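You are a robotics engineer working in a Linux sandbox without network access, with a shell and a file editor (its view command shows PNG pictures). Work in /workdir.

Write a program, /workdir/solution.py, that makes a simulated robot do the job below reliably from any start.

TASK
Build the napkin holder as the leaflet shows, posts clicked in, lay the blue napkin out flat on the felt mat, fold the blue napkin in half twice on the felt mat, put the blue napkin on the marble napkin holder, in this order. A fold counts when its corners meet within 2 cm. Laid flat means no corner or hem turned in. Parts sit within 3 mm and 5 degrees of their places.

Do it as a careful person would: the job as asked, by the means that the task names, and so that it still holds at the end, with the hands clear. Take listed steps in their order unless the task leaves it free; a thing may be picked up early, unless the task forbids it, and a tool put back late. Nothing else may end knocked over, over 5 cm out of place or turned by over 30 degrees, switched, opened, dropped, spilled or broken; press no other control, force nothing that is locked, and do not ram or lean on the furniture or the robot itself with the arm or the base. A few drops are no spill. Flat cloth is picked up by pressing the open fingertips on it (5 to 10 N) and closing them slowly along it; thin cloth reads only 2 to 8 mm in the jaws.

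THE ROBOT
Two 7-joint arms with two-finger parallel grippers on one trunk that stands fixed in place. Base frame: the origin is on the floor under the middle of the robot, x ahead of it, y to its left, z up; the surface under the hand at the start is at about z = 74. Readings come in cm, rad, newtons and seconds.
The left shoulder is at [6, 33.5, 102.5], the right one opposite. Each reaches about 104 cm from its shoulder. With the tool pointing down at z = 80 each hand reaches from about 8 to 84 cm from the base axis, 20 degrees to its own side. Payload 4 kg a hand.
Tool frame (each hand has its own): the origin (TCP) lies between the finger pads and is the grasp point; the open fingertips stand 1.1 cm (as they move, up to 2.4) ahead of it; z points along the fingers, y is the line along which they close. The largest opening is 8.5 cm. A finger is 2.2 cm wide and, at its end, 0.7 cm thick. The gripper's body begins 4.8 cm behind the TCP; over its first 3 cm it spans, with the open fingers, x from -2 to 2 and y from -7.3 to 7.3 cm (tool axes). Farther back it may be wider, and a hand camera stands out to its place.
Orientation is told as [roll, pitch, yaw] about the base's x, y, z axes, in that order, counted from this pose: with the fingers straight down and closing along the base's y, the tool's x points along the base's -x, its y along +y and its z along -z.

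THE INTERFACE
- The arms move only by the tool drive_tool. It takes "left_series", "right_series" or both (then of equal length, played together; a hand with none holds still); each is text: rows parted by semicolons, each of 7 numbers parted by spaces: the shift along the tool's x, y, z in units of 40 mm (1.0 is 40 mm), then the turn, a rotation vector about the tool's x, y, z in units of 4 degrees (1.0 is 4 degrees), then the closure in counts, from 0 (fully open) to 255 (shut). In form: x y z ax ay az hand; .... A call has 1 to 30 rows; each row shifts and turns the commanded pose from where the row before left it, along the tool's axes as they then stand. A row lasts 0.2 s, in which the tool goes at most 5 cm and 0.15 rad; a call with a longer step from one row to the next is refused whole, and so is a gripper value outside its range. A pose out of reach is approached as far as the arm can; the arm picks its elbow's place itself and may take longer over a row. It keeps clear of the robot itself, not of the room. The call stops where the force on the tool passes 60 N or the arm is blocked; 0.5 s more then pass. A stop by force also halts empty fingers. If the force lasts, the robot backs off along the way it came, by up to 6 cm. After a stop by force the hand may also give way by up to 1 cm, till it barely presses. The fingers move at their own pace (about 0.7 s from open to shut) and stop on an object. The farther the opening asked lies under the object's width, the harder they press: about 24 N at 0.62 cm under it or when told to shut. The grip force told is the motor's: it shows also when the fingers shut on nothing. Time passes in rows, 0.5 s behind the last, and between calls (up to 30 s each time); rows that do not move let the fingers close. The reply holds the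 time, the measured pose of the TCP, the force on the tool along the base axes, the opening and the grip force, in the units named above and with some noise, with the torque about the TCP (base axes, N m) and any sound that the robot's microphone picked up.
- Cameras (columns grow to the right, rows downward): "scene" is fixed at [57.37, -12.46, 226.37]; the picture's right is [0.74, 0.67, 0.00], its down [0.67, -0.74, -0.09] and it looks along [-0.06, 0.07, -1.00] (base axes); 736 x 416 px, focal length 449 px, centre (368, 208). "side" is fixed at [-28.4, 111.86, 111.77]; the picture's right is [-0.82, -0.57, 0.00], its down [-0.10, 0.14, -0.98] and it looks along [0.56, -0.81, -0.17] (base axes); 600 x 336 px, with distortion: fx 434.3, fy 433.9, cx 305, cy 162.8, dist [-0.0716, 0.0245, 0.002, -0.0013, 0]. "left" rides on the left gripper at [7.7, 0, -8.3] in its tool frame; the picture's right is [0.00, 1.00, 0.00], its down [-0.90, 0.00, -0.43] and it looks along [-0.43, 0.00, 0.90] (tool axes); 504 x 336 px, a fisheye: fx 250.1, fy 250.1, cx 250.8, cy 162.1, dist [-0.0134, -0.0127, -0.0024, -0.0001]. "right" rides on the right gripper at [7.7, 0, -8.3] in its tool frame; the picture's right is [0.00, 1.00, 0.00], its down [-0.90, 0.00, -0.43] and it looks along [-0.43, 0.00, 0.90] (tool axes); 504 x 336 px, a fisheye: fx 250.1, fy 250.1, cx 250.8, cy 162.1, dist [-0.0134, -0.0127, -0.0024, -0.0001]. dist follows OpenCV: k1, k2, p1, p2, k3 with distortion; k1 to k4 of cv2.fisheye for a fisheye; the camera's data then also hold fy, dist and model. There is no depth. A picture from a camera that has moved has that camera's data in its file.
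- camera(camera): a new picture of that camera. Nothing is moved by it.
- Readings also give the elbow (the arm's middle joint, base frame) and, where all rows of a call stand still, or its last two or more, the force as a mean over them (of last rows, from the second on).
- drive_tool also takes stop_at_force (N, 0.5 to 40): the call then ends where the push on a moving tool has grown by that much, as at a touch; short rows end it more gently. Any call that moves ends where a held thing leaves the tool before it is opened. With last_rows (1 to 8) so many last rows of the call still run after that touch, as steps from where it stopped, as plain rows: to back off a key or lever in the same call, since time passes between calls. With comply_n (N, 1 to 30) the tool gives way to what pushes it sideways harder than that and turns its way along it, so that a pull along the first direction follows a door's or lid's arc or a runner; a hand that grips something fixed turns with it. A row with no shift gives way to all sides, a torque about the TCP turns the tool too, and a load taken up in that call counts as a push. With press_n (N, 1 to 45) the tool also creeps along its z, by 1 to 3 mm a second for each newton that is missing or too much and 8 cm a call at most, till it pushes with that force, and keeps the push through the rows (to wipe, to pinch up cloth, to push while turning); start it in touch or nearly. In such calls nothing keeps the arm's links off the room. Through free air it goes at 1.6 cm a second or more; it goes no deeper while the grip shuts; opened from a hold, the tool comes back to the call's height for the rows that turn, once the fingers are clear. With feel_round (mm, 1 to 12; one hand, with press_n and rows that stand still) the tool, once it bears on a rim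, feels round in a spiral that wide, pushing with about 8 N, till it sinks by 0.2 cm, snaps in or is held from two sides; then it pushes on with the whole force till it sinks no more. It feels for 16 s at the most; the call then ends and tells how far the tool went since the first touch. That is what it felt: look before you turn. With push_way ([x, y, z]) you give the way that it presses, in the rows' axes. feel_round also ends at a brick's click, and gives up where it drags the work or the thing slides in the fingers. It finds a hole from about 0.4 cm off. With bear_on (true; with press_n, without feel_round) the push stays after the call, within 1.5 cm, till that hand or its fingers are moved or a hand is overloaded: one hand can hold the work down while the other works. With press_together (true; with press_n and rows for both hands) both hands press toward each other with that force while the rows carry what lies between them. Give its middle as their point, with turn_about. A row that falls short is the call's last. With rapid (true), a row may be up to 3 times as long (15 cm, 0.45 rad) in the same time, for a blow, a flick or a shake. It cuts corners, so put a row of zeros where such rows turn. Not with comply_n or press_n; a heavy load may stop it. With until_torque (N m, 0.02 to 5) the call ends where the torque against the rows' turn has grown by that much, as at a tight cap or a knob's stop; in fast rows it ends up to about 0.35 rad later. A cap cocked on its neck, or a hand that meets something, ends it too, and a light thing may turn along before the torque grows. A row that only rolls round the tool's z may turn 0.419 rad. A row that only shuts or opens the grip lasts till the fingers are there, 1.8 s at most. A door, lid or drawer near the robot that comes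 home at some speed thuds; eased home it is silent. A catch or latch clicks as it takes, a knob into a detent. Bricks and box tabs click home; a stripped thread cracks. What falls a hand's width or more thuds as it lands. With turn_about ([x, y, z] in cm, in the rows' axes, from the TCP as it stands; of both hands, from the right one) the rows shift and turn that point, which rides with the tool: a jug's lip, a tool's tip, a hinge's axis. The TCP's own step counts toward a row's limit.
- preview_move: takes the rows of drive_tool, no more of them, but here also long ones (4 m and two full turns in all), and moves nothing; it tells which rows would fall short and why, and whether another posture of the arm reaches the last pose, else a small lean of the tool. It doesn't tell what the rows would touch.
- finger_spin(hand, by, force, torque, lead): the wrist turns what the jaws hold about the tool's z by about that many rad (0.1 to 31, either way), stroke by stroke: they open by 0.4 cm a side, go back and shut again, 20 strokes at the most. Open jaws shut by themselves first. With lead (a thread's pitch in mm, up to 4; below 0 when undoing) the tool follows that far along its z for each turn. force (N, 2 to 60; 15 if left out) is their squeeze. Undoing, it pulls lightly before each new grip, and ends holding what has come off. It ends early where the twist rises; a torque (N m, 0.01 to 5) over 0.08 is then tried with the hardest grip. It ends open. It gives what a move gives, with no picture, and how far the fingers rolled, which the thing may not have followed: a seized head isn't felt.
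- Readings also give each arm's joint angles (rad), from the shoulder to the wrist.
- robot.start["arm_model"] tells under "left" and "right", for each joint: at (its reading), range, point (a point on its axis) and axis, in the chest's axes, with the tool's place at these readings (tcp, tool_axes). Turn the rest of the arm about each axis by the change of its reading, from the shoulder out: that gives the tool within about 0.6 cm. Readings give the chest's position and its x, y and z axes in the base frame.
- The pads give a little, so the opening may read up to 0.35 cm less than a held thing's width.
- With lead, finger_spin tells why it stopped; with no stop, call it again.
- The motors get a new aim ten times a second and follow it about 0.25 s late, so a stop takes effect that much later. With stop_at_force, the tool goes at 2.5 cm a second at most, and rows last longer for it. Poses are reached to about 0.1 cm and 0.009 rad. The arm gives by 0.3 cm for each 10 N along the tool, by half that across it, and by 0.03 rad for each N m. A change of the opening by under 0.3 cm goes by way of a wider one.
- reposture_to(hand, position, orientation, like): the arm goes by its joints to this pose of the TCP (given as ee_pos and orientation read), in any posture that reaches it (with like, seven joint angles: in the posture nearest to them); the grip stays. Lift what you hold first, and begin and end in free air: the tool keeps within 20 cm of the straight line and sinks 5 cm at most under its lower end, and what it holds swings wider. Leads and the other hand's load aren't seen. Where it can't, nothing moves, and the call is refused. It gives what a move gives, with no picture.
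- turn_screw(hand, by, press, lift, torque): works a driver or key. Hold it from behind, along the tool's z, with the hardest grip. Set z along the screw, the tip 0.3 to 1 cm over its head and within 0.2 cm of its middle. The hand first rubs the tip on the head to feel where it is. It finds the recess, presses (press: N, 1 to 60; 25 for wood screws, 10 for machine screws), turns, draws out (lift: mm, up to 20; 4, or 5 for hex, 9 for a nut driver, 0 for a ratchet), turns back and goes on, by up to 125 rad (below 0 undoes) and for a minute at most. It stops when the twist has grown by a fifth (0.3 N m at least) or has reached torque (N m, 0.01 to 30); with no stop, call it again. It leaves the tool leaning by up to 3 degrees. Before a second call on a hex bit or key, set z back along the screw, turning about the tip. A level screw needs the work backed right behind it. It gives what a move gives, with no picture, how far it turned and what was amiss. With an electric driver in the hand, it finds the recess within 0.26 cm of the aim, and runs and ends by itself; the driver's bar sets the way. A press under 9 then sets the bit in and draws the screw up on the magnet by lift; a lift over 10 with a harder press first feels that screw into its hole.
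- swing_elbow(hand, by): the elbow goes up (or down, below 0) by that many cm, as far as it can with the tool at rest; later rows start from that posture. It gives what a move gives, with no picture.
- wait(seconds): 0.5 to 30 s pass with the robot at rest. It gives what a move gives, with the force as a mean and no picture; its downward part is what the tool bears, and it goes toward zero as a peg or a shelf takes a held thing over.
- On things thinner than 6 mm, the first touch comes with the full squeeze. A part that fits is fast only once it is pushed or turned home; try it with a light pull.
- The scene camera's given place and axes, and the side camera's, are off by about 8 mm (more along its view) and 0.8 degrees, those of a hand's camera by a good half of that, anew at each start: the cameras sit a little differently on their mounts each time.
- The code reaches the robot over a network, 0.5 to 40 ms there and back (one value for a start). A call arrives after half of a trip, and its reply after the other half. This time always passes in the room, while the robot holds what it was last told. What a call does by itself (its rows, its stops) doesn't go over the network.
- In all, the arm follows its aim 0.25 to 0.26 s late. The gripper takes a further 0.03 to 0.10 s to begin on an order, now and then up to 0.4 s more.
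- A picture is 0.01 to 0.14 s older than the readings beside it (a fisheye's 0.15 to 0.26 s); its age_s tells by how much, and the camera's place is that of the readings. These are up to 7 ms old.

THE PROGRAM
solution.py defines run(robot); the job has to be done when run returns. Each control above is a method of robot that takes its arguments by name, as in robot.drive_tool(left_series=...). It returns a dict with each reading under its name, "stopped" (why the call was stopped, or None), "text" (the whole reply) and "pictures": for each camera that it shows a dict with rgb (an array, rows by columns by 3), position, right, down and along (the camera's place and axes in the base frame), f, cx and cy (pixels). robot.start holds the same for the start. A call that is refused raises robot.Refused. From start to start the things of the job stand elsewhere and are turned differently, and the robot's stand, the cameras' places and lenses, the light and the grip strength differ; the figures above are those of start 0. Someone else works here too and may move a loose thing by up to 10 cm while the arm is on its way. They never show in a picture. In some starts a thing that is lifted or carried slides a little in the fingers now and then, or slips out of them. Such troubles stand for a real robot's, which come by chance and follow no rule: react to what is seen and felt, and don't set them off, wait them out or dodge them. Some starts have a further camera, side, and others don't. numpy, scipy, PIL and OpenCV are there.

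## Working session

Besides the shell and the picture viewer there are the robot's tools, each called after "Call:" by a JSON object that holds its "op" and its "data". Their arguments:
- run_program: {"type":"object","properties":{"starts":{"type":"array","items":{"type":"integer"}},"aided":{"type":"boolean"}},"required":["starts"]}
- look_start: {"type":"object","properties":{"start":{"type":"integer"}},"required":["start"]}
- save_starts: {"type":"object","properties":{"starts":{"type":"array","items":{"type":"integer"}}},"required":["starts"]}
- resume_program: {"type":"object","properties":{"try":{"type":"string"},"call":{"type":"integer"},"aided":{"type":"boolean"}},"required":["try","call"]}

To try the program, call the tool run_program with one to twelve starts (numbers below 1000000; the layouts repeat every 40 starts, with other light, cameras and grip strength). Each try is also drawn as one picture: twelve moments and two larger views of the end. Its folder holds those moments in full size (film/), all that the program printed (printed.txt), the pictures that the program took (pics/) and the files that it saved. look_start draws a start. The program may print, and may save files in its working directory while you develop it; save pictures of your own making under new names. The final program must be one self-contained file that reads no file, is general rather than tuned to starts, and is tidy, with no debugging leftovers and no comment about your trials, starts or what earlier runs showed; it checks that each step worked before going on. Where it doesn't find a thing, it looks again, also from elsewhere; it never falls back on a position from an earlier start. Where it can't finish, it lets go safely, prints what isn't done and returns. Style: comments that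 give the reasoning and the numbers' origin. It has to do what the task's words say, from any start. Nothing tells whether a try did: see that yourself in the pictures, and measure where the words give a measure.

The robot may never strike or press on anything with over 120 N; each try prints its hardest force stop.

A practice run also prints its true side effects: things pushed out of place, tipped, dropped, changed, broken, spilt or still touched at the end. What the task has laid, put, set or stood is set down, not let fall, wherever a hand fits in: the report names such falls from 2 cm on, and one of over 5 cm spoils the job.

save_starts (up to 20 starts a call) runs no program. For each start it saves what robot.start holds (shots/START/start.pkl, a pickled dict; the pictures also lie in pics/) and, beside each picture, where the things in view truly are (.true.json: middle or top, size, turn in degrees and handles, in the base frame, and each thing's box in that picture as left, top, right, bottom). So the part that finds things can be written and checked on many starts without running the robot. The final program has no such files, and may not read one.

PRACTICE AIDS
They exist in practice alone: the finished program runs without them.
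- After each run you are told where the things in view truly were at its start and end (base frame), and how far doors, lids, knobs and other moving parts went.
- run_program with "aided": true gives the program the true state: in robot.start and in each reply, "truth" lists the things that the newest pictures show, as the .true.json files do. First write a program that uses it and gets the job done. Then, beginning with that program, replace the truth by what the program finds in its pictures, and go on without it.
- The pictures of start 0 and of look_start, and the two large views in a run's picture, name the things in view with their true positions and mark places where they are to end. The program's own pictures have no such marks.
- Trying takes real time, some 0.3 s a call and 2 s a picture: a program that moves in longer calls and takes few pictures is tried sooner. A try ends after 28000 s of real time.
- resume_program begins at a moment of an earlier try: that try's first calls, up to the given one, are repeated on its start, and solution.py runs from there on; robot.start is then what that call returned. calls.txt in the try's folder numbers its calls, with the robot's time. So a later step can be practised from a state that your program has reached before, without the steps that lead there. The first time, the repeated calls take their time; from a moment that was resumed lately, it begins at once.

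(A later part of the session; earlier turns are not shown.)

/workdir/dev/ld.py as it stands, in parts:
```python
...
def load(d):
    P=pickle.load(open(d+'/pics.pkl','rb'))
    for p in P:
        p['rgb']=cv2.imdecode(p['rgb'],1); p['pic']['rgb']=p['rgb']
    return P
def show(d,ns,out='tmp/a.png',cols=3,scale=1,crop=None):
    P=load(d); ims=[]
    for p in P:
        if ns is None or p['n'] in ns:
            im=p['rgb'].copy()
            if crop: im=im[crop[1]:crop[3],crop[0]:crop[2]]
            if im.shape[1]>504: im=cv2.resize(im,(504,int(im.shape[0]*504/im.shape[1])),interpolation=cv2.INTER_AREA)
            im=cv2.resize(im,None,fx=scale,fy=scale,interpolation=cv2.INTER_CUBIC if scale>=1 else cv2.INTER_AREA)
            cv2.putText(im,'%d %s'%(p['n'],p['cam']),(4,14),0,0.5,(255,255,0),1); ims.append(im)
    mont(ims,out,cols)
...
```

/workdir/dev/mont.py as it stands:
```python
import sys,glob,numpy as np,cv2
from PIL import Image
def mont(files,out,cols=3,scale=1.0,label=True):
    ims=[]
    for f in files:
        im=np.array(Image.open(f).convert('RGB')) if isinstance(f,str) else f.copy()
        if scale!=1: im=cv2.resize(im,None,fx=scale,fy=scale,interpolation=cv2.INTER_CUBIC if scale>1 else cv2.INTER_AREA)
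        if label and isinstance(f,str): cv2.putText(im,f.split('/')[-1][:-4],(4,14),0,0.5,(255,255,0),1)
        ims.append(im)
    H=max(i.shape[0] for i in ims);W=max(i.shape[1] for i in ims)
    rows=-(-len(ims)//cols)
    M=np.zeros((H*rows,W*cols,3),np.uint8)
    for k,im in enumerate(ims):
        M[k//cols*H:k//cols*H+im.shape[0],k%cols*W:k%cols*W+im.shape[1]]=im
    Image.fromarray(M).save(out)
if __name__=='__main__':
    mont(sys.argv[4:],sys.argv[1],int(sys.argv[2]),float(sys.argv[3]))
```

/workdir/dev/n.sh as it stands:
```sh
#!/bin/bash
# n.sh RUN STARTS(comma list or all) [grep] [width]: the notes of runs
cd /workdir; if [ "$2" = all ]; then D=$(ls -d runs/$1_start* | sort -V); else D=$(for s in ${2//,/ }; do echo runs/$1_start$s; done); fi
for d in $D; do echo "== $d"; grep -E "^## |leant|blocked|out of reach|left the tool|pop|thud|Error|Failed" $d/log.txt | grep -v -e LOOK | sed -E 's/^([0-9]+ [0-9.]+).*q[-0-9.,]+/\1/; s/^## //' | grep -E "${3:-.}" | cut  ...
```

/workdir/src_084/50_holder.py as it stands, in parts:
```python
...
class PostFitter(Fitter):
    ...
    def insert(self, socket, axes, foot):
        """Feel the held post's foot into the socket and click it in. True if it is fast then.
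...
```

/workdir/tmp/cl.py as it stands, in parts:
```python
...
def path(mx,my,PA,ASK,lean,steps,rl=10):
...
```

```bash
cd /workdir; dev/n.sh 086 1,3,11,12,15,18,22 'STAGE|DOWN3|PUT' 200 | sed 's/T\[\[/[[/'; awk '/## EAR/{n++} n>=2' runs/086_start3/log.txt | grep -v "pic#\|LOOK\| wait " | sed 's/ e-\?[0-9]*,[0-9]* q[-0-9.,]*//g' | cut -c1-230 | head -60
```

```text
== runs/086_start1
STAGE [[49.6, -17.5, 86.1], [50.1, -15.0, 86.6], [50.0, -18.8, 86.3], [49.4, -18.3, 86.1]] 0.06 gaps[0.8, 0.8, 1.4, 2.6, 3.4, 3.8]
STAGE [[36.7, -35.2, 65.1], [37.9, -36.4, 65.6], [36.2, -34.8, 65.8], [36.3, -35.0, 65.0]] 0.07 gaps[0.5, 0.8, 0.9, 1.8, 2.2, 2.3]
STAGE [[48.9, -31.6, 75.8], [49.0, -31.7, 75.7], [48.9, -30.9, 76.0], [48.9, -31.1, 75.8]] 0.2 gaps[0.2, 0.3, 0.5, 0.6, 0.7, 0.9]
DOWN3 416 [[48.9, -31.6, 75.8], [49.0, -31.7, 75.7], [48.9, -30.9, 76.0], [48.9, -31.1, 75.8]] 0.2 gaps[0.2, 0.3, 0.5, 0.6, 0.7, 0.9]
PUT [-0.35, -0.05] 0.00
== runs/086_start3
STAGE [[36.8, -11.0, 86.3], [36.6, -6.9, 87.0], [36.8, -13.6, 86.1], [37.0, -13.1, 85.9]] 0.07 gaps[0.6, 2.1, 2.6, 4.2, 6.3, 6.8]
STAGE [[20.2, -30.9, 65.7], [24.1, -31.5, 65.9], [18.5, -29.3, 66.0], [18.7, -29.8, 65.7]] 0.09 gaps[0.6, 1.9, 2.4, 4.0, 5.7, 6.0]
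STAGE [[34.5, -28.0, 75.7], [34.6, -26.4, 75.7], [34.2, -27.7, 75.9], [34.2, -28.0, 75.8]] 0.19 gaps[0.3, 0.3, 0.5, 1.4, 1.6, 1.7]
DOWN3 503 [[34.5, -28.0, 75.7], [34.6, -26.4, 75.7], [34.2, -27.7, 75.9], [34.2, -28.0, 75.8]] 0.19 gaps[0.3, 0.3, 0.5, 1.4, 1.6, 1.7]
PUT [0.43, -0.77] 3.73
PUT [0.43, -0.77] 3.73
PUT [5.86, 18.38] 0.00
== runs/086_start11
STAGE [[35.2, -17.2, 86.0], [35.6, -15.0, 86.7], [37.3, -20.6, 87.1], [36.8, -19.3, 86.3]] 0.07 gaps[1.6, 2.3, 2.7, 4.1, 4.5, 5.9]
STAGE [[21.7, -33.5, 65.8], [22.5, -34.3, 66.4], [18.8, -32.5, 67.2], [19.3, -33.7, 66.1]] 0.08 gaps[1.3, 1.7, 2.4, 3.3, 3.4, 4.2]
STAGE [[34.0, -31.1, 75.7], [34.1, -33.9, 75.7], [33.9, -31.5, 76.5], [33.9, -31.7, 76.3]] 0.21 gaps[0.3, 0.9, 0.9, 2.3, 2.5, 2.8]
DOWN3 608 [[34.0, -31.1, 75.7], [34.1, -33.9, 75.7], [33.9, -31.5, 76.5], [33.9, -31.7, 76.3]] 0.21 gaps[0.3, 0.9, 0.9, 2.3, 2.5, 2.8]
PUT [-0.71, -0.2] 1.27
PUT [-0.67, -0.2] 1.27
PUT [5.07, 19.19] -0.00
== runs/086_start12
STAGE [[52.3, -24.2, 85.8], [50.7, -19.1, 86.1], [53.1, -22.0, 85.1], [52.0, -23.5, 85.5]] 0.07 gaps[0.8, 1.9, 2.4, 3.9, 4.6, 5.4]
STAGE [[36.0, -39.5, 65.6], [39.5, -41.1, 65.0], [35.6, -41.2, 64.8], [35.7, -40.1, 64.9]] 0.07 gaps[1.0, 1.1, 1.9, 3.9, 3.9, 3.9]
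STAGE [[48.5, -37.5, 76.0], [48.5, -39.6, 75.7], [48.6, -40.1, 76.0], [48.7, -39.1, 75.7]] 0.19 gaps[0.5, 0.6, 1.0, 1.6, 2.1, 2.6]
DOWN3 538 [[48.5, -37.5, 76.0], [48.5, -39.6, 75.7], [48.6, -40.1, 76.0], [48.7, -39.1, 75.7]] 0.19 gaps[0.5, 0.6, 1.0, 1.6, 2.1, 2.6]
PUT [-1.79, -0.96] -1.27
PUT [-1.72, -0.98] -1.22
PUT [-1.63, -0.26] 0.00
PUT None None
== runs/086_start15
STAGE [[40.6, -17.3, 84.4], [39.2, -11.9, 86.5], [42.9, -20.5, 85.9], [40.8, -19.3, 86.4]] 0.08 gaps[2.5, 2.8, 4.2, 6.0, 7.6, 9.4]
STAGE [[28.3, -32.5, 63.9], [31.2, -33.8, 65.7], [25.2, -31.8, 66.0], [27.3, -31.8, 65.9]] 0.08 gaps[2.1, 2.3, 3.7, 3.8, 4.4, 6.3]
STAGE [[36.8, -31.7, 75.7], [38.6, -34.1, 75.7], [38.2, -31.4, 75.8], [38.5, -31.4, 75.7]] 0.21 gaps[0.3, 1.4, 1.7, 2.7, 2.7, 3.0]
DOWN3 491 [[36.8, -31.7, 75.7], [38.6, -34.1, 75.7], [38.2, -31.4, 75.8], [38.5, -31.4, 75.7]] 0.21 gaps[0.3, 1.4, 1.7, 2.7, 2.7, 3.0]
PUT [-1.27, 0.33] 4.45
== runs/086_start18
STAGE [[47.3, -23.1, 87.0], [50.3, -15.1, 86.1], [49.3, -22.3, 84.3], [47.0, -21.8, 86.2]] 0.07 gaps[1.6, 3.0, 3.5, 7.5, 7.5, 8.6]
STAGE [[29.0, -39.5, 67.4], [33.9, -41.5, 65.6], [28.5, -41.5, 64.6], [29.8, -39.3, 66.4]] 0.09 gaps[1.3, 3.1, 3.5, 4.7, 5.5, 5.6]
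STAGE [[46.1, -36.5, 77.0], [45.6, -41.1, 75.7], [43.8, -37.4, 75.7], [45.5, -36.9, 76.2]] 0.19 gaps[1.1, 1.8, 2.8, 4.1, 4.2, 4.8]
DOWN3 547 [[46.1, -36.5, 77.0], [45.6, -41.1, 75.7], [43.8, -37.4, 75.7], [45.5, -36.9, 76.2]] 0.19 gaps[1.1, 1.8, 2.8, 4.1, 4.2, 4.8]
PUT [1.0, 0.02] 0.00
PUT [1.0, 0.02] 0.00
PUT [1.15, -0.13] 1.21
PUT [1.2, -1.16] -1.25
== runs/086_start22
STAGE [[41.0, -18.1, 86.3], [41.1, -17.2, 85.7], [41.7, -15.6, 85.7], [41.8, -12.9, 86.3]] 0.07 gaps[1.1, 1.7, 2.7, 2.8, 4.4, 5.3]
STAGE [[26.0, -33.4, 66.3], [26.0, -34.0, 65.4], [26.3, -34.9, 65.3], [28.3, -35.5, 65.8]] 0.08 gaps[1.0, 1.1, 1.8, 2.1, 2.8, 3.2]
STAGE [[39.7, -31.0, 75.7], [39.2, -31.2, 75.7], [39.4, -31.7, 75.7], [39.6, -33.8, 75.7]] 0.2 gaps[0.5, 0.5, 0.8, 2.1, 2.6, 2.8]
DOWN3 539 [[39.7, -31.0, 75.7], [39.2, -31.2, 75.7], [39.4, -31.7, 75.7], [39.6, -33.8, 75.7]] 0.2 gaps[0.5, 0.5, 0.8, 2.1, 2.6, 2.8]
PUT [-1.12, -0.39] -4.17
PUT [-1.12, -0.39] -4.18
PUT None None
## EAR (-1, -1) 624 2.27
625 985.4 (2239) drive  | L [48.39, 5.36, 90.17] [-0.2, 0.1, -119.7] F[-0.8, 0.0, -0.6] o0.02/18 | R [38.1, -8.99, 90.43] [0.1, 0.2, -119.9] F[-0.6, 0.5, -0.1] o0.00/17 
626 986.5 (2239) drive  | L [48.32, 5.6, 80.8] [-0.3, 0.1, -119.7] F[0.4, -0.6, 0.1] o0.02/18 
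627 987.5 (2240) drive  | L [48.2, 5.59, 78.38] [-0.3, 0.0, -119.7] F[0.7, -0.2, 0.3] o0.02/18 
628 989.0 (2243) drive {'stop_at_force': 2} | L [48.38, 5.56, 77.01] [-0.2, 0.1, -119.7] F[-0.5, 0.9, -0.2] o0.02/18 stopped in row 5 (left hand): FORCE
629 990.3 (2246) drive {'press_n': 9, 'bear_on': True} | L [48.39, 5.55, 76.99] [-0.2, 0.0, -119.7] F[-3.4, 1.9, 9.8] o0.02/18 
630 992.2 (2252) drive  | R [38.15, -8.84, 80.83] [0.1, 0.2, -119.9] F[0.2, -0.4, 0.1] o0.00/17 
631 993.1 (2255) drive  | R [37.83, -8.82, 78.6] [0.1, 0.1, -119.9] F[-0.6, 1.0, 0.3] o0.00/16 
632 994.6 (2260) drive {'stop_at_force': 1.5} | R [37.81, -8.87, 77.0] [0.1, 0.1, -119.9] F[-0.1, -0.5, 0.7] o0.00/16 stopped in row 5 (right hand): FORCE
633 997.5 (2273) drive {'press_n': 2.0} | R [33.08, -15.42, 77.01] [0.3, 1.1, -119.8] F[7.0, 10.2, 0.8] o0.00/16 
## WIPED [7.0, 10.2, 0.8] [-4.9, -5.5, 8.7] T[[30.0, 13.7, 74.6], [33.4, -16.9, 76.9], [63.7, -17.1, 74.9], [65.6, 19.1, 75.3]] 0.86 gaps[30.4, 30.9, 36.0, 36.3, 45.7, 48.3]
635 998.7 (2279) drive  | L [47.68, 5.05, 83.42] [-0.3, -0.7, -120.2] F[-7.2, -7.5, -0.1] o0.02/18 | R [33.0, -15.56, 83.85] [0.2, 0.8, -119.8] F[7.0, 8.7, -0.1] o0.00/17 
636 999.8 (2283) drive  | R [33.1, -15.32, 91.7] [0.2, 1.1, -119.8] F[9.0, 11.4, -5.3] o0.00/17 
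637 1002.1 (2290) drive  | R [30.03, -34.04, 104.25] [0.7, -0.7, 180.0] F[0.4, -0.3, 0.0] o8.52/0 
638 1003.7 (2295) drive  | L [48.2, 5.69, 87.63] [-0.3, 0.1, -119.7] F[-0.6, -0.3, -0.4] o0.02/18 
639 1006.1 (2303) drive  | L [35.54, 3.69, 115.99] [0.0, 19.9, -179.8] F[0.9, 0.7, -1.1] o8.48/0 
642 1009.2 (2314) drive  | L [26.28, -6.3, 115.93] [-0.1, 20.0, -179.9] F[-1.1, 0.1, -0.3] o8.48/0 
## OUTLINE 0.28 [-20.84, -17.14] [18.45, 37.84] 0.00 4.07 [16, 125, 121, 134, 43] T[[28.1, -3.7, 95.2], [21.5, -10.9, 90.6], [26.7, -17.4, 88.5], [34.3, -13.8, 93.5]] 0.14
## FLAT? 0.28 11.82 28.76 4.07 False 0
## HEMS []
645 1012.5 (2324) drive  | L [22.37, -12.23, 87.84] [-0.2, 10.1, -179.7] F[-0.1, -1.9, 0.3] o8.48/0 
## CORNER left None None
## DONE False 647 1013.50
648 1014.2 (2328) drive  | R [30.03, -34.04, 104.24] [0.7, -0.8, -179.9] F[-0.7, 0.5, 0.1] o8.52/0 
649 1016.5 (2334) drive  | L [35.72, 3.87, 116.11] [0.0, 19.8, -180.0] F[-0.2, -0.3, -0.6] o8.48/0 
652 1019.0 (2342) drive  | L [26.27, -6.11, 115.99] [0.0, 20.1, -179.8] F[0.0, 0.9, -0.7] o8.48/0 
## OUTLINE 0.29 [-21.17, -18.68] [19.45, 37.42] -13.86 2.62 [14, 123, 76] T[[28.7, -3.2, 95.7], [21.3, -10.5, 90.7], [26.7, -16.6, 88.5], [33.7, -13.3, 94.6]] 0.14
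## FLAT? 0.29 0.45 29.30 2.62 False 1
## HEMS []
655 1022.3 (2352) drive  | L [22.54, -11.79, 87.93] [-0.1, 10.1, -179.7] F[0.7, -0.4, -0.8] o8.48/0 
## CORNER left ([25.1, -9.6], -129, 124) off[3.2, 8.8]
## POSE 0.00 45 1
658 1025.6 (2364) drive  | L [23.29, -12.21, 86.42] [-0.2, 0.0, 113.2] F[-0.3, -0.2, -0.6] o3.61/0 
659 1026.6 (2368) drive  | L [23.25, -12.21, 82.38] [-0.2, 0.0, 113.3] F[-0.3, 0.2, 0.6] o3.61/0 
660 1027.7 (2373) drive  | L [23.21, -12.26, 77.95] [-0.2, 0.0, 113.3] F[0.6, 0.3, 0.0] o3.61/0 
661 1029.5 (2377) drive {'stop_at_force': 3} | L [23.15, -12.2, 75.67] [-0.2, 0.1, 113.4] F[-0.7, 0.0, 0.8] o3.61/0 stopped in row 5 (left hand): FORCE
662 1033.8 (2388) drive {'press_n': 8} | L [23.25, -12.23, 72.37] [0.0, -0.1, 113.1] F[0.4, 1.0, -0.6] o0.00/16 
663 1034.9 (2391) drive  | L [23.34, -12.24, 72.7] [0.0, -0.1, 113.1] F[-0.3, 0.1, -0.1] o0.00/16 
## PINCHED {'l': 0.0}
664 1036.2 (2394) drive {'stop_at_force': 2} | L [23.31, -12.16, 71.92] [-0.1, -0.1, 113.2] F[-0.1, -0.5, -0.3] o0.00/16 stopped in row 4 (left hand): FORCE
665 1039.1 (2400) drive {'press_n': 4} | L [22.1, -12.49, 71.98] [-0.5, 0.5, 110.9] F[-42.5, -12.2, 1.5] o2.98/0 
666 1040.3 (2403) drive  | L [25.23, -11.51, 78.73] [0.0, 0.0, 113.3] F[-0.2, -0.2, -1.1] o4.22/0 
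667 1042.2 (2408) drive  | L [25.24, -11.51, 86.14] [0.0, 0.0, 113.3] F[0.2, 0.4, -0.2] o4.22/0 
668 1044.5 (2415) drive  | L [22.33, -11.56, 88.03] [0.0, 10.0, -179.8] F[-0.1, -0.6, -0.5] o8.50/0 
## CORNER left None None
## DONE False 670 1045.50
671 1046.3 (2420) drive  | R [30.04, -34.03, 104.24] [0.7, -0.8, -179.9] F[0.2, 0.1, 0.0] o8.52/0 
672 1048.6 (2427) drive  | L [35.43, 4.16, 115.98] [0.0, 19.8, -179.9] F[0.8, -0.4, -0.5] o8.50/0 
675 1051.3 (2436) drive  | L [26.25, -5.94, 115.88] [0.2, 20.1, -179.7] F[-0.3, -0.4, -0.7] o8.50/0 
## OUTLINE 0.26 [-20.69, -17.44] [18.75, 33.93] 0.00 3.55 [7, 125, 99] T[[30.3, -7.6, 94.8], [20.6, -14.9, 90.5], [27.3, -14.1, 87.7], [33.9, -14.0, 93.6]] 0.12
## FLAT? 0.26 6.66 23.06 3.55 False 1
## HEMS []
678 1054.7 (2448) drive  | L [21.65, -11.15, 87.94] [-0.1, 10.3, -179.6] F[0.2, 0.0, 0.3] o8.50/0 
## CORNER left ([25.5, -9.6], -156, 92) off[1.1, 9.7]
## POSE 0.00 45 1
681 1059.0 (2463) drive  | L [22.28, -9.87, 86.7] [0.0, -0.1, 69.9] F[-0.7, 0.3, -0.7] o3.61/0 
682 1060.1 (2466) drive  | L [22.16, -9.83, 82.52] [0.1, -0.2, 70.0] F[-0.6, -0.7, -0.5] o3.61/0 
683 1061.2 (2470) drive  | L [22.12, -9.87, 77.97] [0.1, -0.2, 70.0] F[0.1, -1.3, 0.6] o3.61/0 
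684 1062.8 (2474) drive {'stop_at_force': 3} | L [22.18, -9.87, 75.39] [0.1, -0.2, 70.0] F[0.2, -0.3, -1.3] o3.61/0 
685 1067.0 (2487) drive {'press_n': 8} | L [22.06, -9.88, 70.62] [-0.7, -0.3, 70.0] F[-2.0, -0.1, 4.6] o0.00/18 
```

```bash
cd /workdir; python - <<'E'
import re,glob,numpy as np
for d in sorted(glob.glob('runs/084_start*')):
    L=open(d+'/log.txt').read().split('\n'); top=None
    for l in L:
        m=re.search(r'T(\[\[.*?\]\])',l)
        if not m or not l.startswith('##'): continue
        C=np.array(eval(m[1])); w=l.split()
        if w[1]=='SHUT' and top is None and np.ptp(C[:,1])>20: r=np.argsort(C[:,1])[:2]; top=r[np.argmin(C[r,2])]; print(d[-7:],'L',top)
        if w[1] in('HANG','VAR'):
            o=C-np.median(C,0); print('  ',w[1],w[2],w[3],'dx',o[:,0].round(1),'dy',o[:,1].round(1), 'z',(C[:,2]-75.5).round(1) if w[1]=='VAR' else '', l.split('gaps')[1].split(',')[-1],end='\n' if w[1]=='VAR' else ' ')
E
grep -h WIPED runs/086_start*/log.txt | cut -c1-60; grep -E "^21[5-9] |^22[0-2] " runs/086_start0/log.txt | cut -c1-150; dev/n.sh 086 2,3,16 'EAR|WIPED|OUTLINE' 220 | grep -B1 -A2 EAR | head -24
cat > tmp/v.py <<'E'
import sys; sys.path.insert(0,'dev')
from ld import *
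ims=[]
for s,n in ((1,424),(3,511),(11,616),(12,546),(15,499),(18,555),(22,547),(16,551)):
    P=load('runs/086_start%d'%s)
    for p in P:
        if p['n']==n:
            im=p['rgb'][30:290,100:400].copy(); im=cv2.resize(im,None,fx=1.5,fy=1.5,interpolation=cv2.INTER_CUBIC)
            cv2.putText(im,'%d %d'%(s,p['n']),(4,14),0,0.5,(255,255,0),1); ims.append(im)
mont(ims,'tmp/a.png',4)
E
python tmp/v.py
```

```text
_start1 L 3
   HANG 0 1 dx [ 2.4  0.5 -0.5 -0.9] dy [ 0.8 -0.5  0.5 -0.9] z   4.3]    VAR 0 1 dx [ 0.2 -0.1 -0.6  1.6] dy [-0.5 -0.5  0.5  0.7] z [0.2 0.4 0.4 1.7]  2.6]
   HANG 0 0 dx [ 1.9  0.6 -0.5 -0.8] dy [ 0.4 -0.4  0.6 -1. ] z   3.8]    VAR 0 0 dx [ 0.3 -0.3 -1.   1.1] dy [-0.8 -0.5  0.6  0.9] z [0.2 0.4 0.3 1.7]  2.5]
   HANG 1 0 dx [-0.5  0.4 -0.4  2.1] dy [ 1.6  0.  -0.1 -2. ] z   4.6]    VAR 1 0 dx [ 0.   0.  -0.1  0.7] dy [ 0.2  0.1 -0.8 -0.1] z [0.2 0.2 0.2 0.2]  1.1]
   HANG 1 1 dx [-0.1  0.2 -0.2  2.2] dy [ 1.3  0.  -0.1 -1.6] z   3.7]    VAR 1 1 dx [ 0.1 -0.  -0.1  0.2] dy [ 0.2  0.2 -0.8 -0.2] z [0.3 0.2 0.3 0.2]  1.0]
start11 L 3
   HANG 1 1 dx [ 0.5 -0.6 -1.4  4. ] dy [-0.3  0.2  0.1 -0. ] z   5.5]    VAR 1 1 dx [ 0.4 -0.6 -0.4  0.4] dy [ 0.   0.  -0.2  0.2] z [0.3 0.5 1.6 0.2]  1.6]
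   HANG 1 0 dx [ 0.8 -1.1 -0.9  4. ] dy [-0.4  0.4  0.9 -1.1] z   5.4]    VAR 1 0 dx [ 0.4 -0.6 -0.5  2.6] dy [ 0.  -0.   0.2 -2.1] z [0.2 0.6 1.3 0.2]  4.1]
   HANG 0 0 dx [-0.6  0.6  1.4 -4.6] dy [-0.5  0.8  0.5 -2.9] z   7.2]    VAR 0 0 dx [ 0.1 -0.1 -0.1  0.8] dy [-0.9  1.   0.5 -0.4] z [0.2 0.2 0.2 2. ]  2.5]
   HANG 0 1 dx [-0.4  0.5  1.6 -2.3] dy [-0.4  1.   0.4 -3.1] z   5.6]    VAR 0 1 dx [-0.3 -0.   0.1  0.4] dy [ 0.4 -0.4 -0.8  1.2] z [0.5 0.2 0.2 2.2]  2.8]
start12 L 1
   HANG 0 0 dx [-1.8 -1.5  2.6  1.5] dy [-0.1 -1.4  1.2  0.1] z   5.3]    VAR 0 0 dx [-1.   0.3  0.2 -0.2] dy [ 1.4  1.  -1.  -1. ] z [0.7 1.7 0.2 0.5]  2.7]
   HANG 0 1 dx [-1.7 -1.5  2.5  1.5] dy [ 0.  -1.6  1.4  0. ] z   5.3]    VAR 0 1 dx [-0.5  0.7 -0.   0.1] dy [ 1.1  0.8 -0.8 -1.2] z [0.6 1.6 0.2 0.5]  2.4]
   HANG 1 1 dx [-1.   2.2 -0.4  0.3] dy [-0.8 -0.8  1.8  0.9] z   3.7]    VAR 1 1 dx [-0.3  0.   0.1  0. ] dy [-1.6 -0.8  1.   0.8] z [0.2 0.2 0.5 0.2]  2.6]
   HANG 1 0 dx [-1.   1.9 -0.2  0.2] dy [-1.1 -0.6  1.5  0.6] z   3.1]    VAR 1 0 dx [-0.3  0.6  0.   0. ] dy [-1.5 -0.6  0.8  0.5] z [0.3 0.2 0.5 0.2]  2.2]
start15 L 1
start18 L 1
   HANG 0 1 dx [-0.6 -1.1  1.2  0.6] dy [-0.5 -1.5  0.4  0.5] z   3.7]    VAR 0 1 dx [-0.2  1.7 -0.3  0.2] dy [ 0.   0.4 -0.2  0. ] z [1.4 1.6 0.6 1.1]  2.3]
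start22 L 1
   HANG 1 1 dx [-0.8  0.8  1.4 -1.1] dy [ 0.9  0.5 -0.5 -0.6] z   2.6]    VAR 1 1 dx [-0.   0.5  0.1 -0.1] dy [ 0.2  0.3 -0.8 -0.2] z [0.6 0.3 0.3 0.6]  1.2]
   HANG 1 0 dx [-0.6  1.8  0.6 -0.8] dy [ 0.1  0.  -1.6  0. ] z   2.6]    VAR 1 0 dx [ 0.   1.  -0.  -0.1] dy [ 0.1  0.5 -0.9 -0.1] z [0.7 0.4 0.2 0.6]  1.8]
   HANG 0 0 dx [ 1.9 -0.8 -1.6  0.8] dy [-0.5 -0.2  0.2  0.4] z   3.6]    VAR 0 0 dx [ 0.8 -0.3 -0.4  0.3] dy [-0.4  0.   1.1  0. ] z [0.2 0.2 0.4 0.2]  1.9]
   HANG 0 1 dx [ 1.9 -0.5 -1.5  0.5] dy [ 0.5 -0.5 -0.4  1.4] z   3.5]    VAR 0 1 dx [ 1.1 -0.2 -0.2  0.2] dy [ 0.8 -1.9 -0.8  1. ] z [0.3 0.2 0.4 0.2]  3.0]
start24 L 1
_start3 L 1
   HANG 1 1 dx [-0.2  1.9  0.2 -1.6] dy [-0.2  0.2  0.6 -1.2] z   3.7]    VAR 1 1 dx [ 0.   0.  -0.3  0. ] dy [-0.5  0.5  0.7 -1.5] z [0.3 0.2 0.3 0.3]  2.2]
   HANG 1 0 dx [-0.8  2.4  0.8 -1.9] dy [-0.1  0.1  0.6 -0.9] z   4.4]    VAR 1 0 dx [ 0.1  0.6 -0.  -0. ] dy [-0.5  0.6  0.6 -2.2] z [0.3 0.2 0.3 0.3]  2.9]
   HANG 0 0 dx [-0.7 -0.2  2.1  0.2] dy [ 0.6 -0.5 -2.2  1.9] z   4.5]    VAR 0 0 dx [-0.4  0.1  1.3 -0.1] dy [ 0.7 -0.7 -1.4  2.5] z [0.2 0.3 0.2 0.2]  4.1]
   HANG 0 1 dx [-0.3  0.3  3.9 -1.3] dy [-0.5 -1.4  1.4  0.6] z   5.3]    VAR 0 1 dx [-0.3  0.1  1.  -0.1] dy [-1.  -2.4  2.6  1.1] z [0.2 0.2 0.2 0.2]  5.1]
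_start5 L 3
   HANG 0 1 dx [ 0.9  1.1 -0.9 -2.1] dy [ 0.7  0.6 -0.6 -1.9] z   4.3]    VAR 0 1 dx [-0.1  0.2 -0.   0.1] dy [-0.2 -0.8  0.2  0.8] z [0.2 0.2 0.4 1.5]  2.1]
   HANG 0 0 dx [ 1.1  1.1 -1.1 -2. ] dy [ 0.8  0.3 -0.3 -2.1] z   4.5]    VAR 0 0 dx [ 0.1  0.3 -0.2 -0.1] dy [-0.2 -0.9  0.2  0.8] z [0.2 0.2 0.4 1.5]  2.1]
   HANG 1 0 dx [-0.7 -0.9  0.7  2.5] dy [ 0.   0.5 -0.4 -0.1] z   3.5]    VAR 1 0 dx [-0.5  0.   0.   0.7] dy [-0.4  0.4 -0.6  0.5] z [0.2 0.3 0.3 0.2]  1.4]
   HANG 1 1 dx [-0.6 -0.5  0.5  1.8] dy [-0.2  0.4 -0.6  0.2] z   2.5]    VAR 1 1 dx [-0.4  0.  -0.1  0.1] dy [-0.1  0.2 -0.4  0.6] z [0.4 0.4 0.4 0.2]  1.0]
## WIPED [-0.3, 0.5, -0.1] [-0.9, -1.7, 9.0] T[[47.7, 17.0, 
## WIPED [-0.4, 1.6, 1.0] [-0.9, -1.9, 9.7] T[[42.6, 16.1, 7
## WIPED [-0.8, 0.4, 0.2] [-1.3, -1.0, 9.2] T[[47.5, 11.3, 7
## WIPED [-0.1, 0.2, -0.4] [-1.3, -2.6, 9.0] T[[43.7, 18.8, 
## WIPED [-0.6, -0.7, 2.3] [-2.7, -1.3, 8.9] T[[76.4, 16.8, 
## WIPED [-0.3, 0.3, 0.4] [-0.4, -0.7, 7.2] T[[43.1, 16.4, 7
## WIPED [0.7, 0.3, 0.7] [-1.0, -2.6, 7.9] T[[44.3, 11.6, 74
## WIPED [-0.9, -1.2, 3.0] [-2.5, -1.8, 8.0] T[[80.8, 15.6, 
## WIPED [-0.3, 0.5, 0.6] [-1.2, -0.9, 8.4] T[[47.9, 15.8, 7
## WIPED [0.0, -0.9, -0.1] [0.1, -0.6, 11.0] T[[43.5, 16.3, 
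## WIPED [-9.0, 9.8, 3.5] [7.0, -6.0, 6.8] T[[34.8, -17.9, 7
## WIPED [1.2, -10.8, 1.4] [-0.6, 6.9, 10.2] T[[43.4, 22.1, 
## WIPED [7.0, 10.2, 0.8] [-4.9, -5.5, 8.7] T[[30.0, 13.7, 7
## WIPED [-0.3, 0.3, 0.6] [-0.8, -1.8, 9.1] T[[42.9, 16.0, 7
215 292.3 (289) drive {'stop_at_force': 8} | R [46.98, -35.88, 78.58] [-0.1, -0.1, 36.8] F[-0.2, -0.1, -0.9] o1.30/24 e-29,136 q0.3,-0.4,0.6,-2.1 
216 293.6 (290) drive {'stop_at_force': 8} | R [48.33, -35.17, 78.57] [-0.1, -0.1, 36.8] F[0.2, -0.7, 0.0] o1.30/24 e-29,135 q0.3,-0.4,0.6,-2.1 
217 300.0 (299) drive  | R [48.79, -34.36, 79.21] [0.6, -0.8, -88.9] F[0.1, 0.5, -0.7] o1.30/24 e-48,133 q-0.7,0.8,0.8,0.9 the right upper arm leant o
218 301.4 (301) drive {'stop_at_force': 2.5} | R [49.07, -34.72, 78.49] [1.3, -1.1, -89.0] F[0.1, 0.3, -0.2] o1.30/24 e-47,132 q-0.7,0.8,0.7,0.9 the r
219 302.1 (301) drive  | R [49.07, -34.7, 78.49] [1.3, -1.1, -89.0] F[-0.4, 1.0, -0.3] o1.30/24 e-47,132 q-0.7,0.8,0.7,0.9 the right upper arm leant o
220 303.2 (302) drive  | R [49.15, -34.62, 78.59] [1.2, -1.0, -89.1] F[-0.2, 0.2, -0.4] o3.01/0 e-47,132 q-0.7,0.8,0.7,0.9 the right upper arm leant o
221 304.1 (303) drive  | R [48.89, -34.14, 79.6] [0.8, -0.8, -88.4] F[0.0, 0.0, -0.7] o3.01/0 e-48,133 q-0.7,0.8,0.8,0.9 the right upper arm leant on 
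222 309.2 (307) drive  | R [48.38, -26.86, 87.39] [-0.2, 29.6, 90.1] F[-0.4, 0.2, -0.1] o4.00/0 e-18,136 q0.3,0.4,1.0,-2.2 the right upper arm leant o
OUTLINE 0.96 [-1.92, -0.26] [36.16, 36.6] 0.59 0.26 [91, 95, 108, 97] T[[79.0, 14.0, 74.6], [79.2, -21.2, 74.6], [42.9, -22.0, 74.6], [43.1, 14.9, 74.6]] 0.98
EAR (1, 1) 365 1.17
WIPED [-0.9, -1.2, 3.0] [-2.5, -1.8, 8.0] T[[80.8, 15.6, 74.6], [79.6, -20.2, 74.6], [43.3, -21.5, 74.6], [44.5, 15.1, 74.6]] 0.96 gaps[35.8, 36.3, 36.3, 36.6, 49.8, 52.8]
OUTLINE 0.93 [-1.44, 0.04] [36.14, 36.51] -0.00 0.59 [91, 95, 94, 99] T[[79.8, 15.0, 74.6], [79.6, -20.2, 74.6], [43.3, -21.5, 74.6], [44.5, 15.1, 74.6]] 0.95
--
OUTLINE 0.98 [-1.36, 0.06] [36.46, 36.95] 0.87 0.15 [97, 107, 96, 95] T[[28.5, -16.6, 74.6], [64.8, -15.7, 74.7], [64.5, 20.2, 74.6], [28.0, 20.2, 74.8]] 1.0
EAR (1, -1) 363 0.20
WIPED [-9.0, 9.8, 3.5] [7.0, -6.0, 6.8] T[[34.8, -17.9, 74.6], [68.3, -18.6, 74.6], [65.8, 14.9, 74.6], [30.3, 17.8, 74.9]] 0.86 gaps[33.5, 33.6, 35.6, 36.0, 45.1, 52.6]
OUTLINE 0.84 [1.21, -2.26] [34.67, 37.11] 3.00 1.66 [98, 98, 97, 93] T[[34.7, -18.2, 74.6], [67.4, -17.9, 74.8], [66.0, 14.8, 74.6], [30.7, 17.3, 74.7]] 0.86
--
OUTLINE 0.94 [2.61, 0.5] [36.41, 36.52] 0.67 1.25 [112, 88, 97, 102] T[[32.0, 20.1, 74.6], [34.5, -14.9, 76.4], [68.6, -15.6, 75.1], [68.1, 20.7, 75.1]] 0.96
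EAR (-1, -1) 624 2.27
WIPED [7.0, 10.2, 0.8] [-4.9, -5.5, 8.7] T[[30.0, 13.7, 74.6], [33.4, -16.9, 76.9], [63.7, -17.1, 74.9], [65.6, 19.1, 75.3]] 0.86 gaps[30.4, 30.9, 36.0, 36.3, 45.7, 48.3]
OUTLINE 0.28 [-20.84, -17.14] [18.45, 37.84] 0.00 4.07 [16, 125, 121, 134, 43] T[[28.1, -3.7, 95.2], [21.5, -10.9, 90.6], [26.7, -17.4, 88.5], [34.3, -13.8, 93.5]] 0.14
--
OUTLINE 0.98 [-1.09, -0.2] [36.37, 36.77] 0.60 0.03 [94, 100, 110, 98] T[[74.7, 13.9, 74.6], [38.5, 15.1, 74.6], [38.8, -21.7, 74.9], [75.2, -21.5, 74.6]] 1.0
EAR (1, 1) 375 0.65
WIPED [-0.6, -0.7, 2.3] [-2.7, -1.3, 8.9] T[[76.4, 16.8, 75.1], [40.5, 15.6, 74.6], [39.5, -21.0, 74.9], [75.7, -19.5, 74.6]] 0.95 gaps[35.9, 36.2, 36.3, 36.6, 49.7, 52.8]
OUTLINE 0.93 [-0.38, 0.37] [35.73, 36.88] 0.29 0.70 [94, 102, 85, 96] T[[75.5, 15.8, 74.6], [40.5, 15.6, 74.6], [39.5, -21.0, 74.9], [75.7, -19.5, 74.6]] 0.94
```

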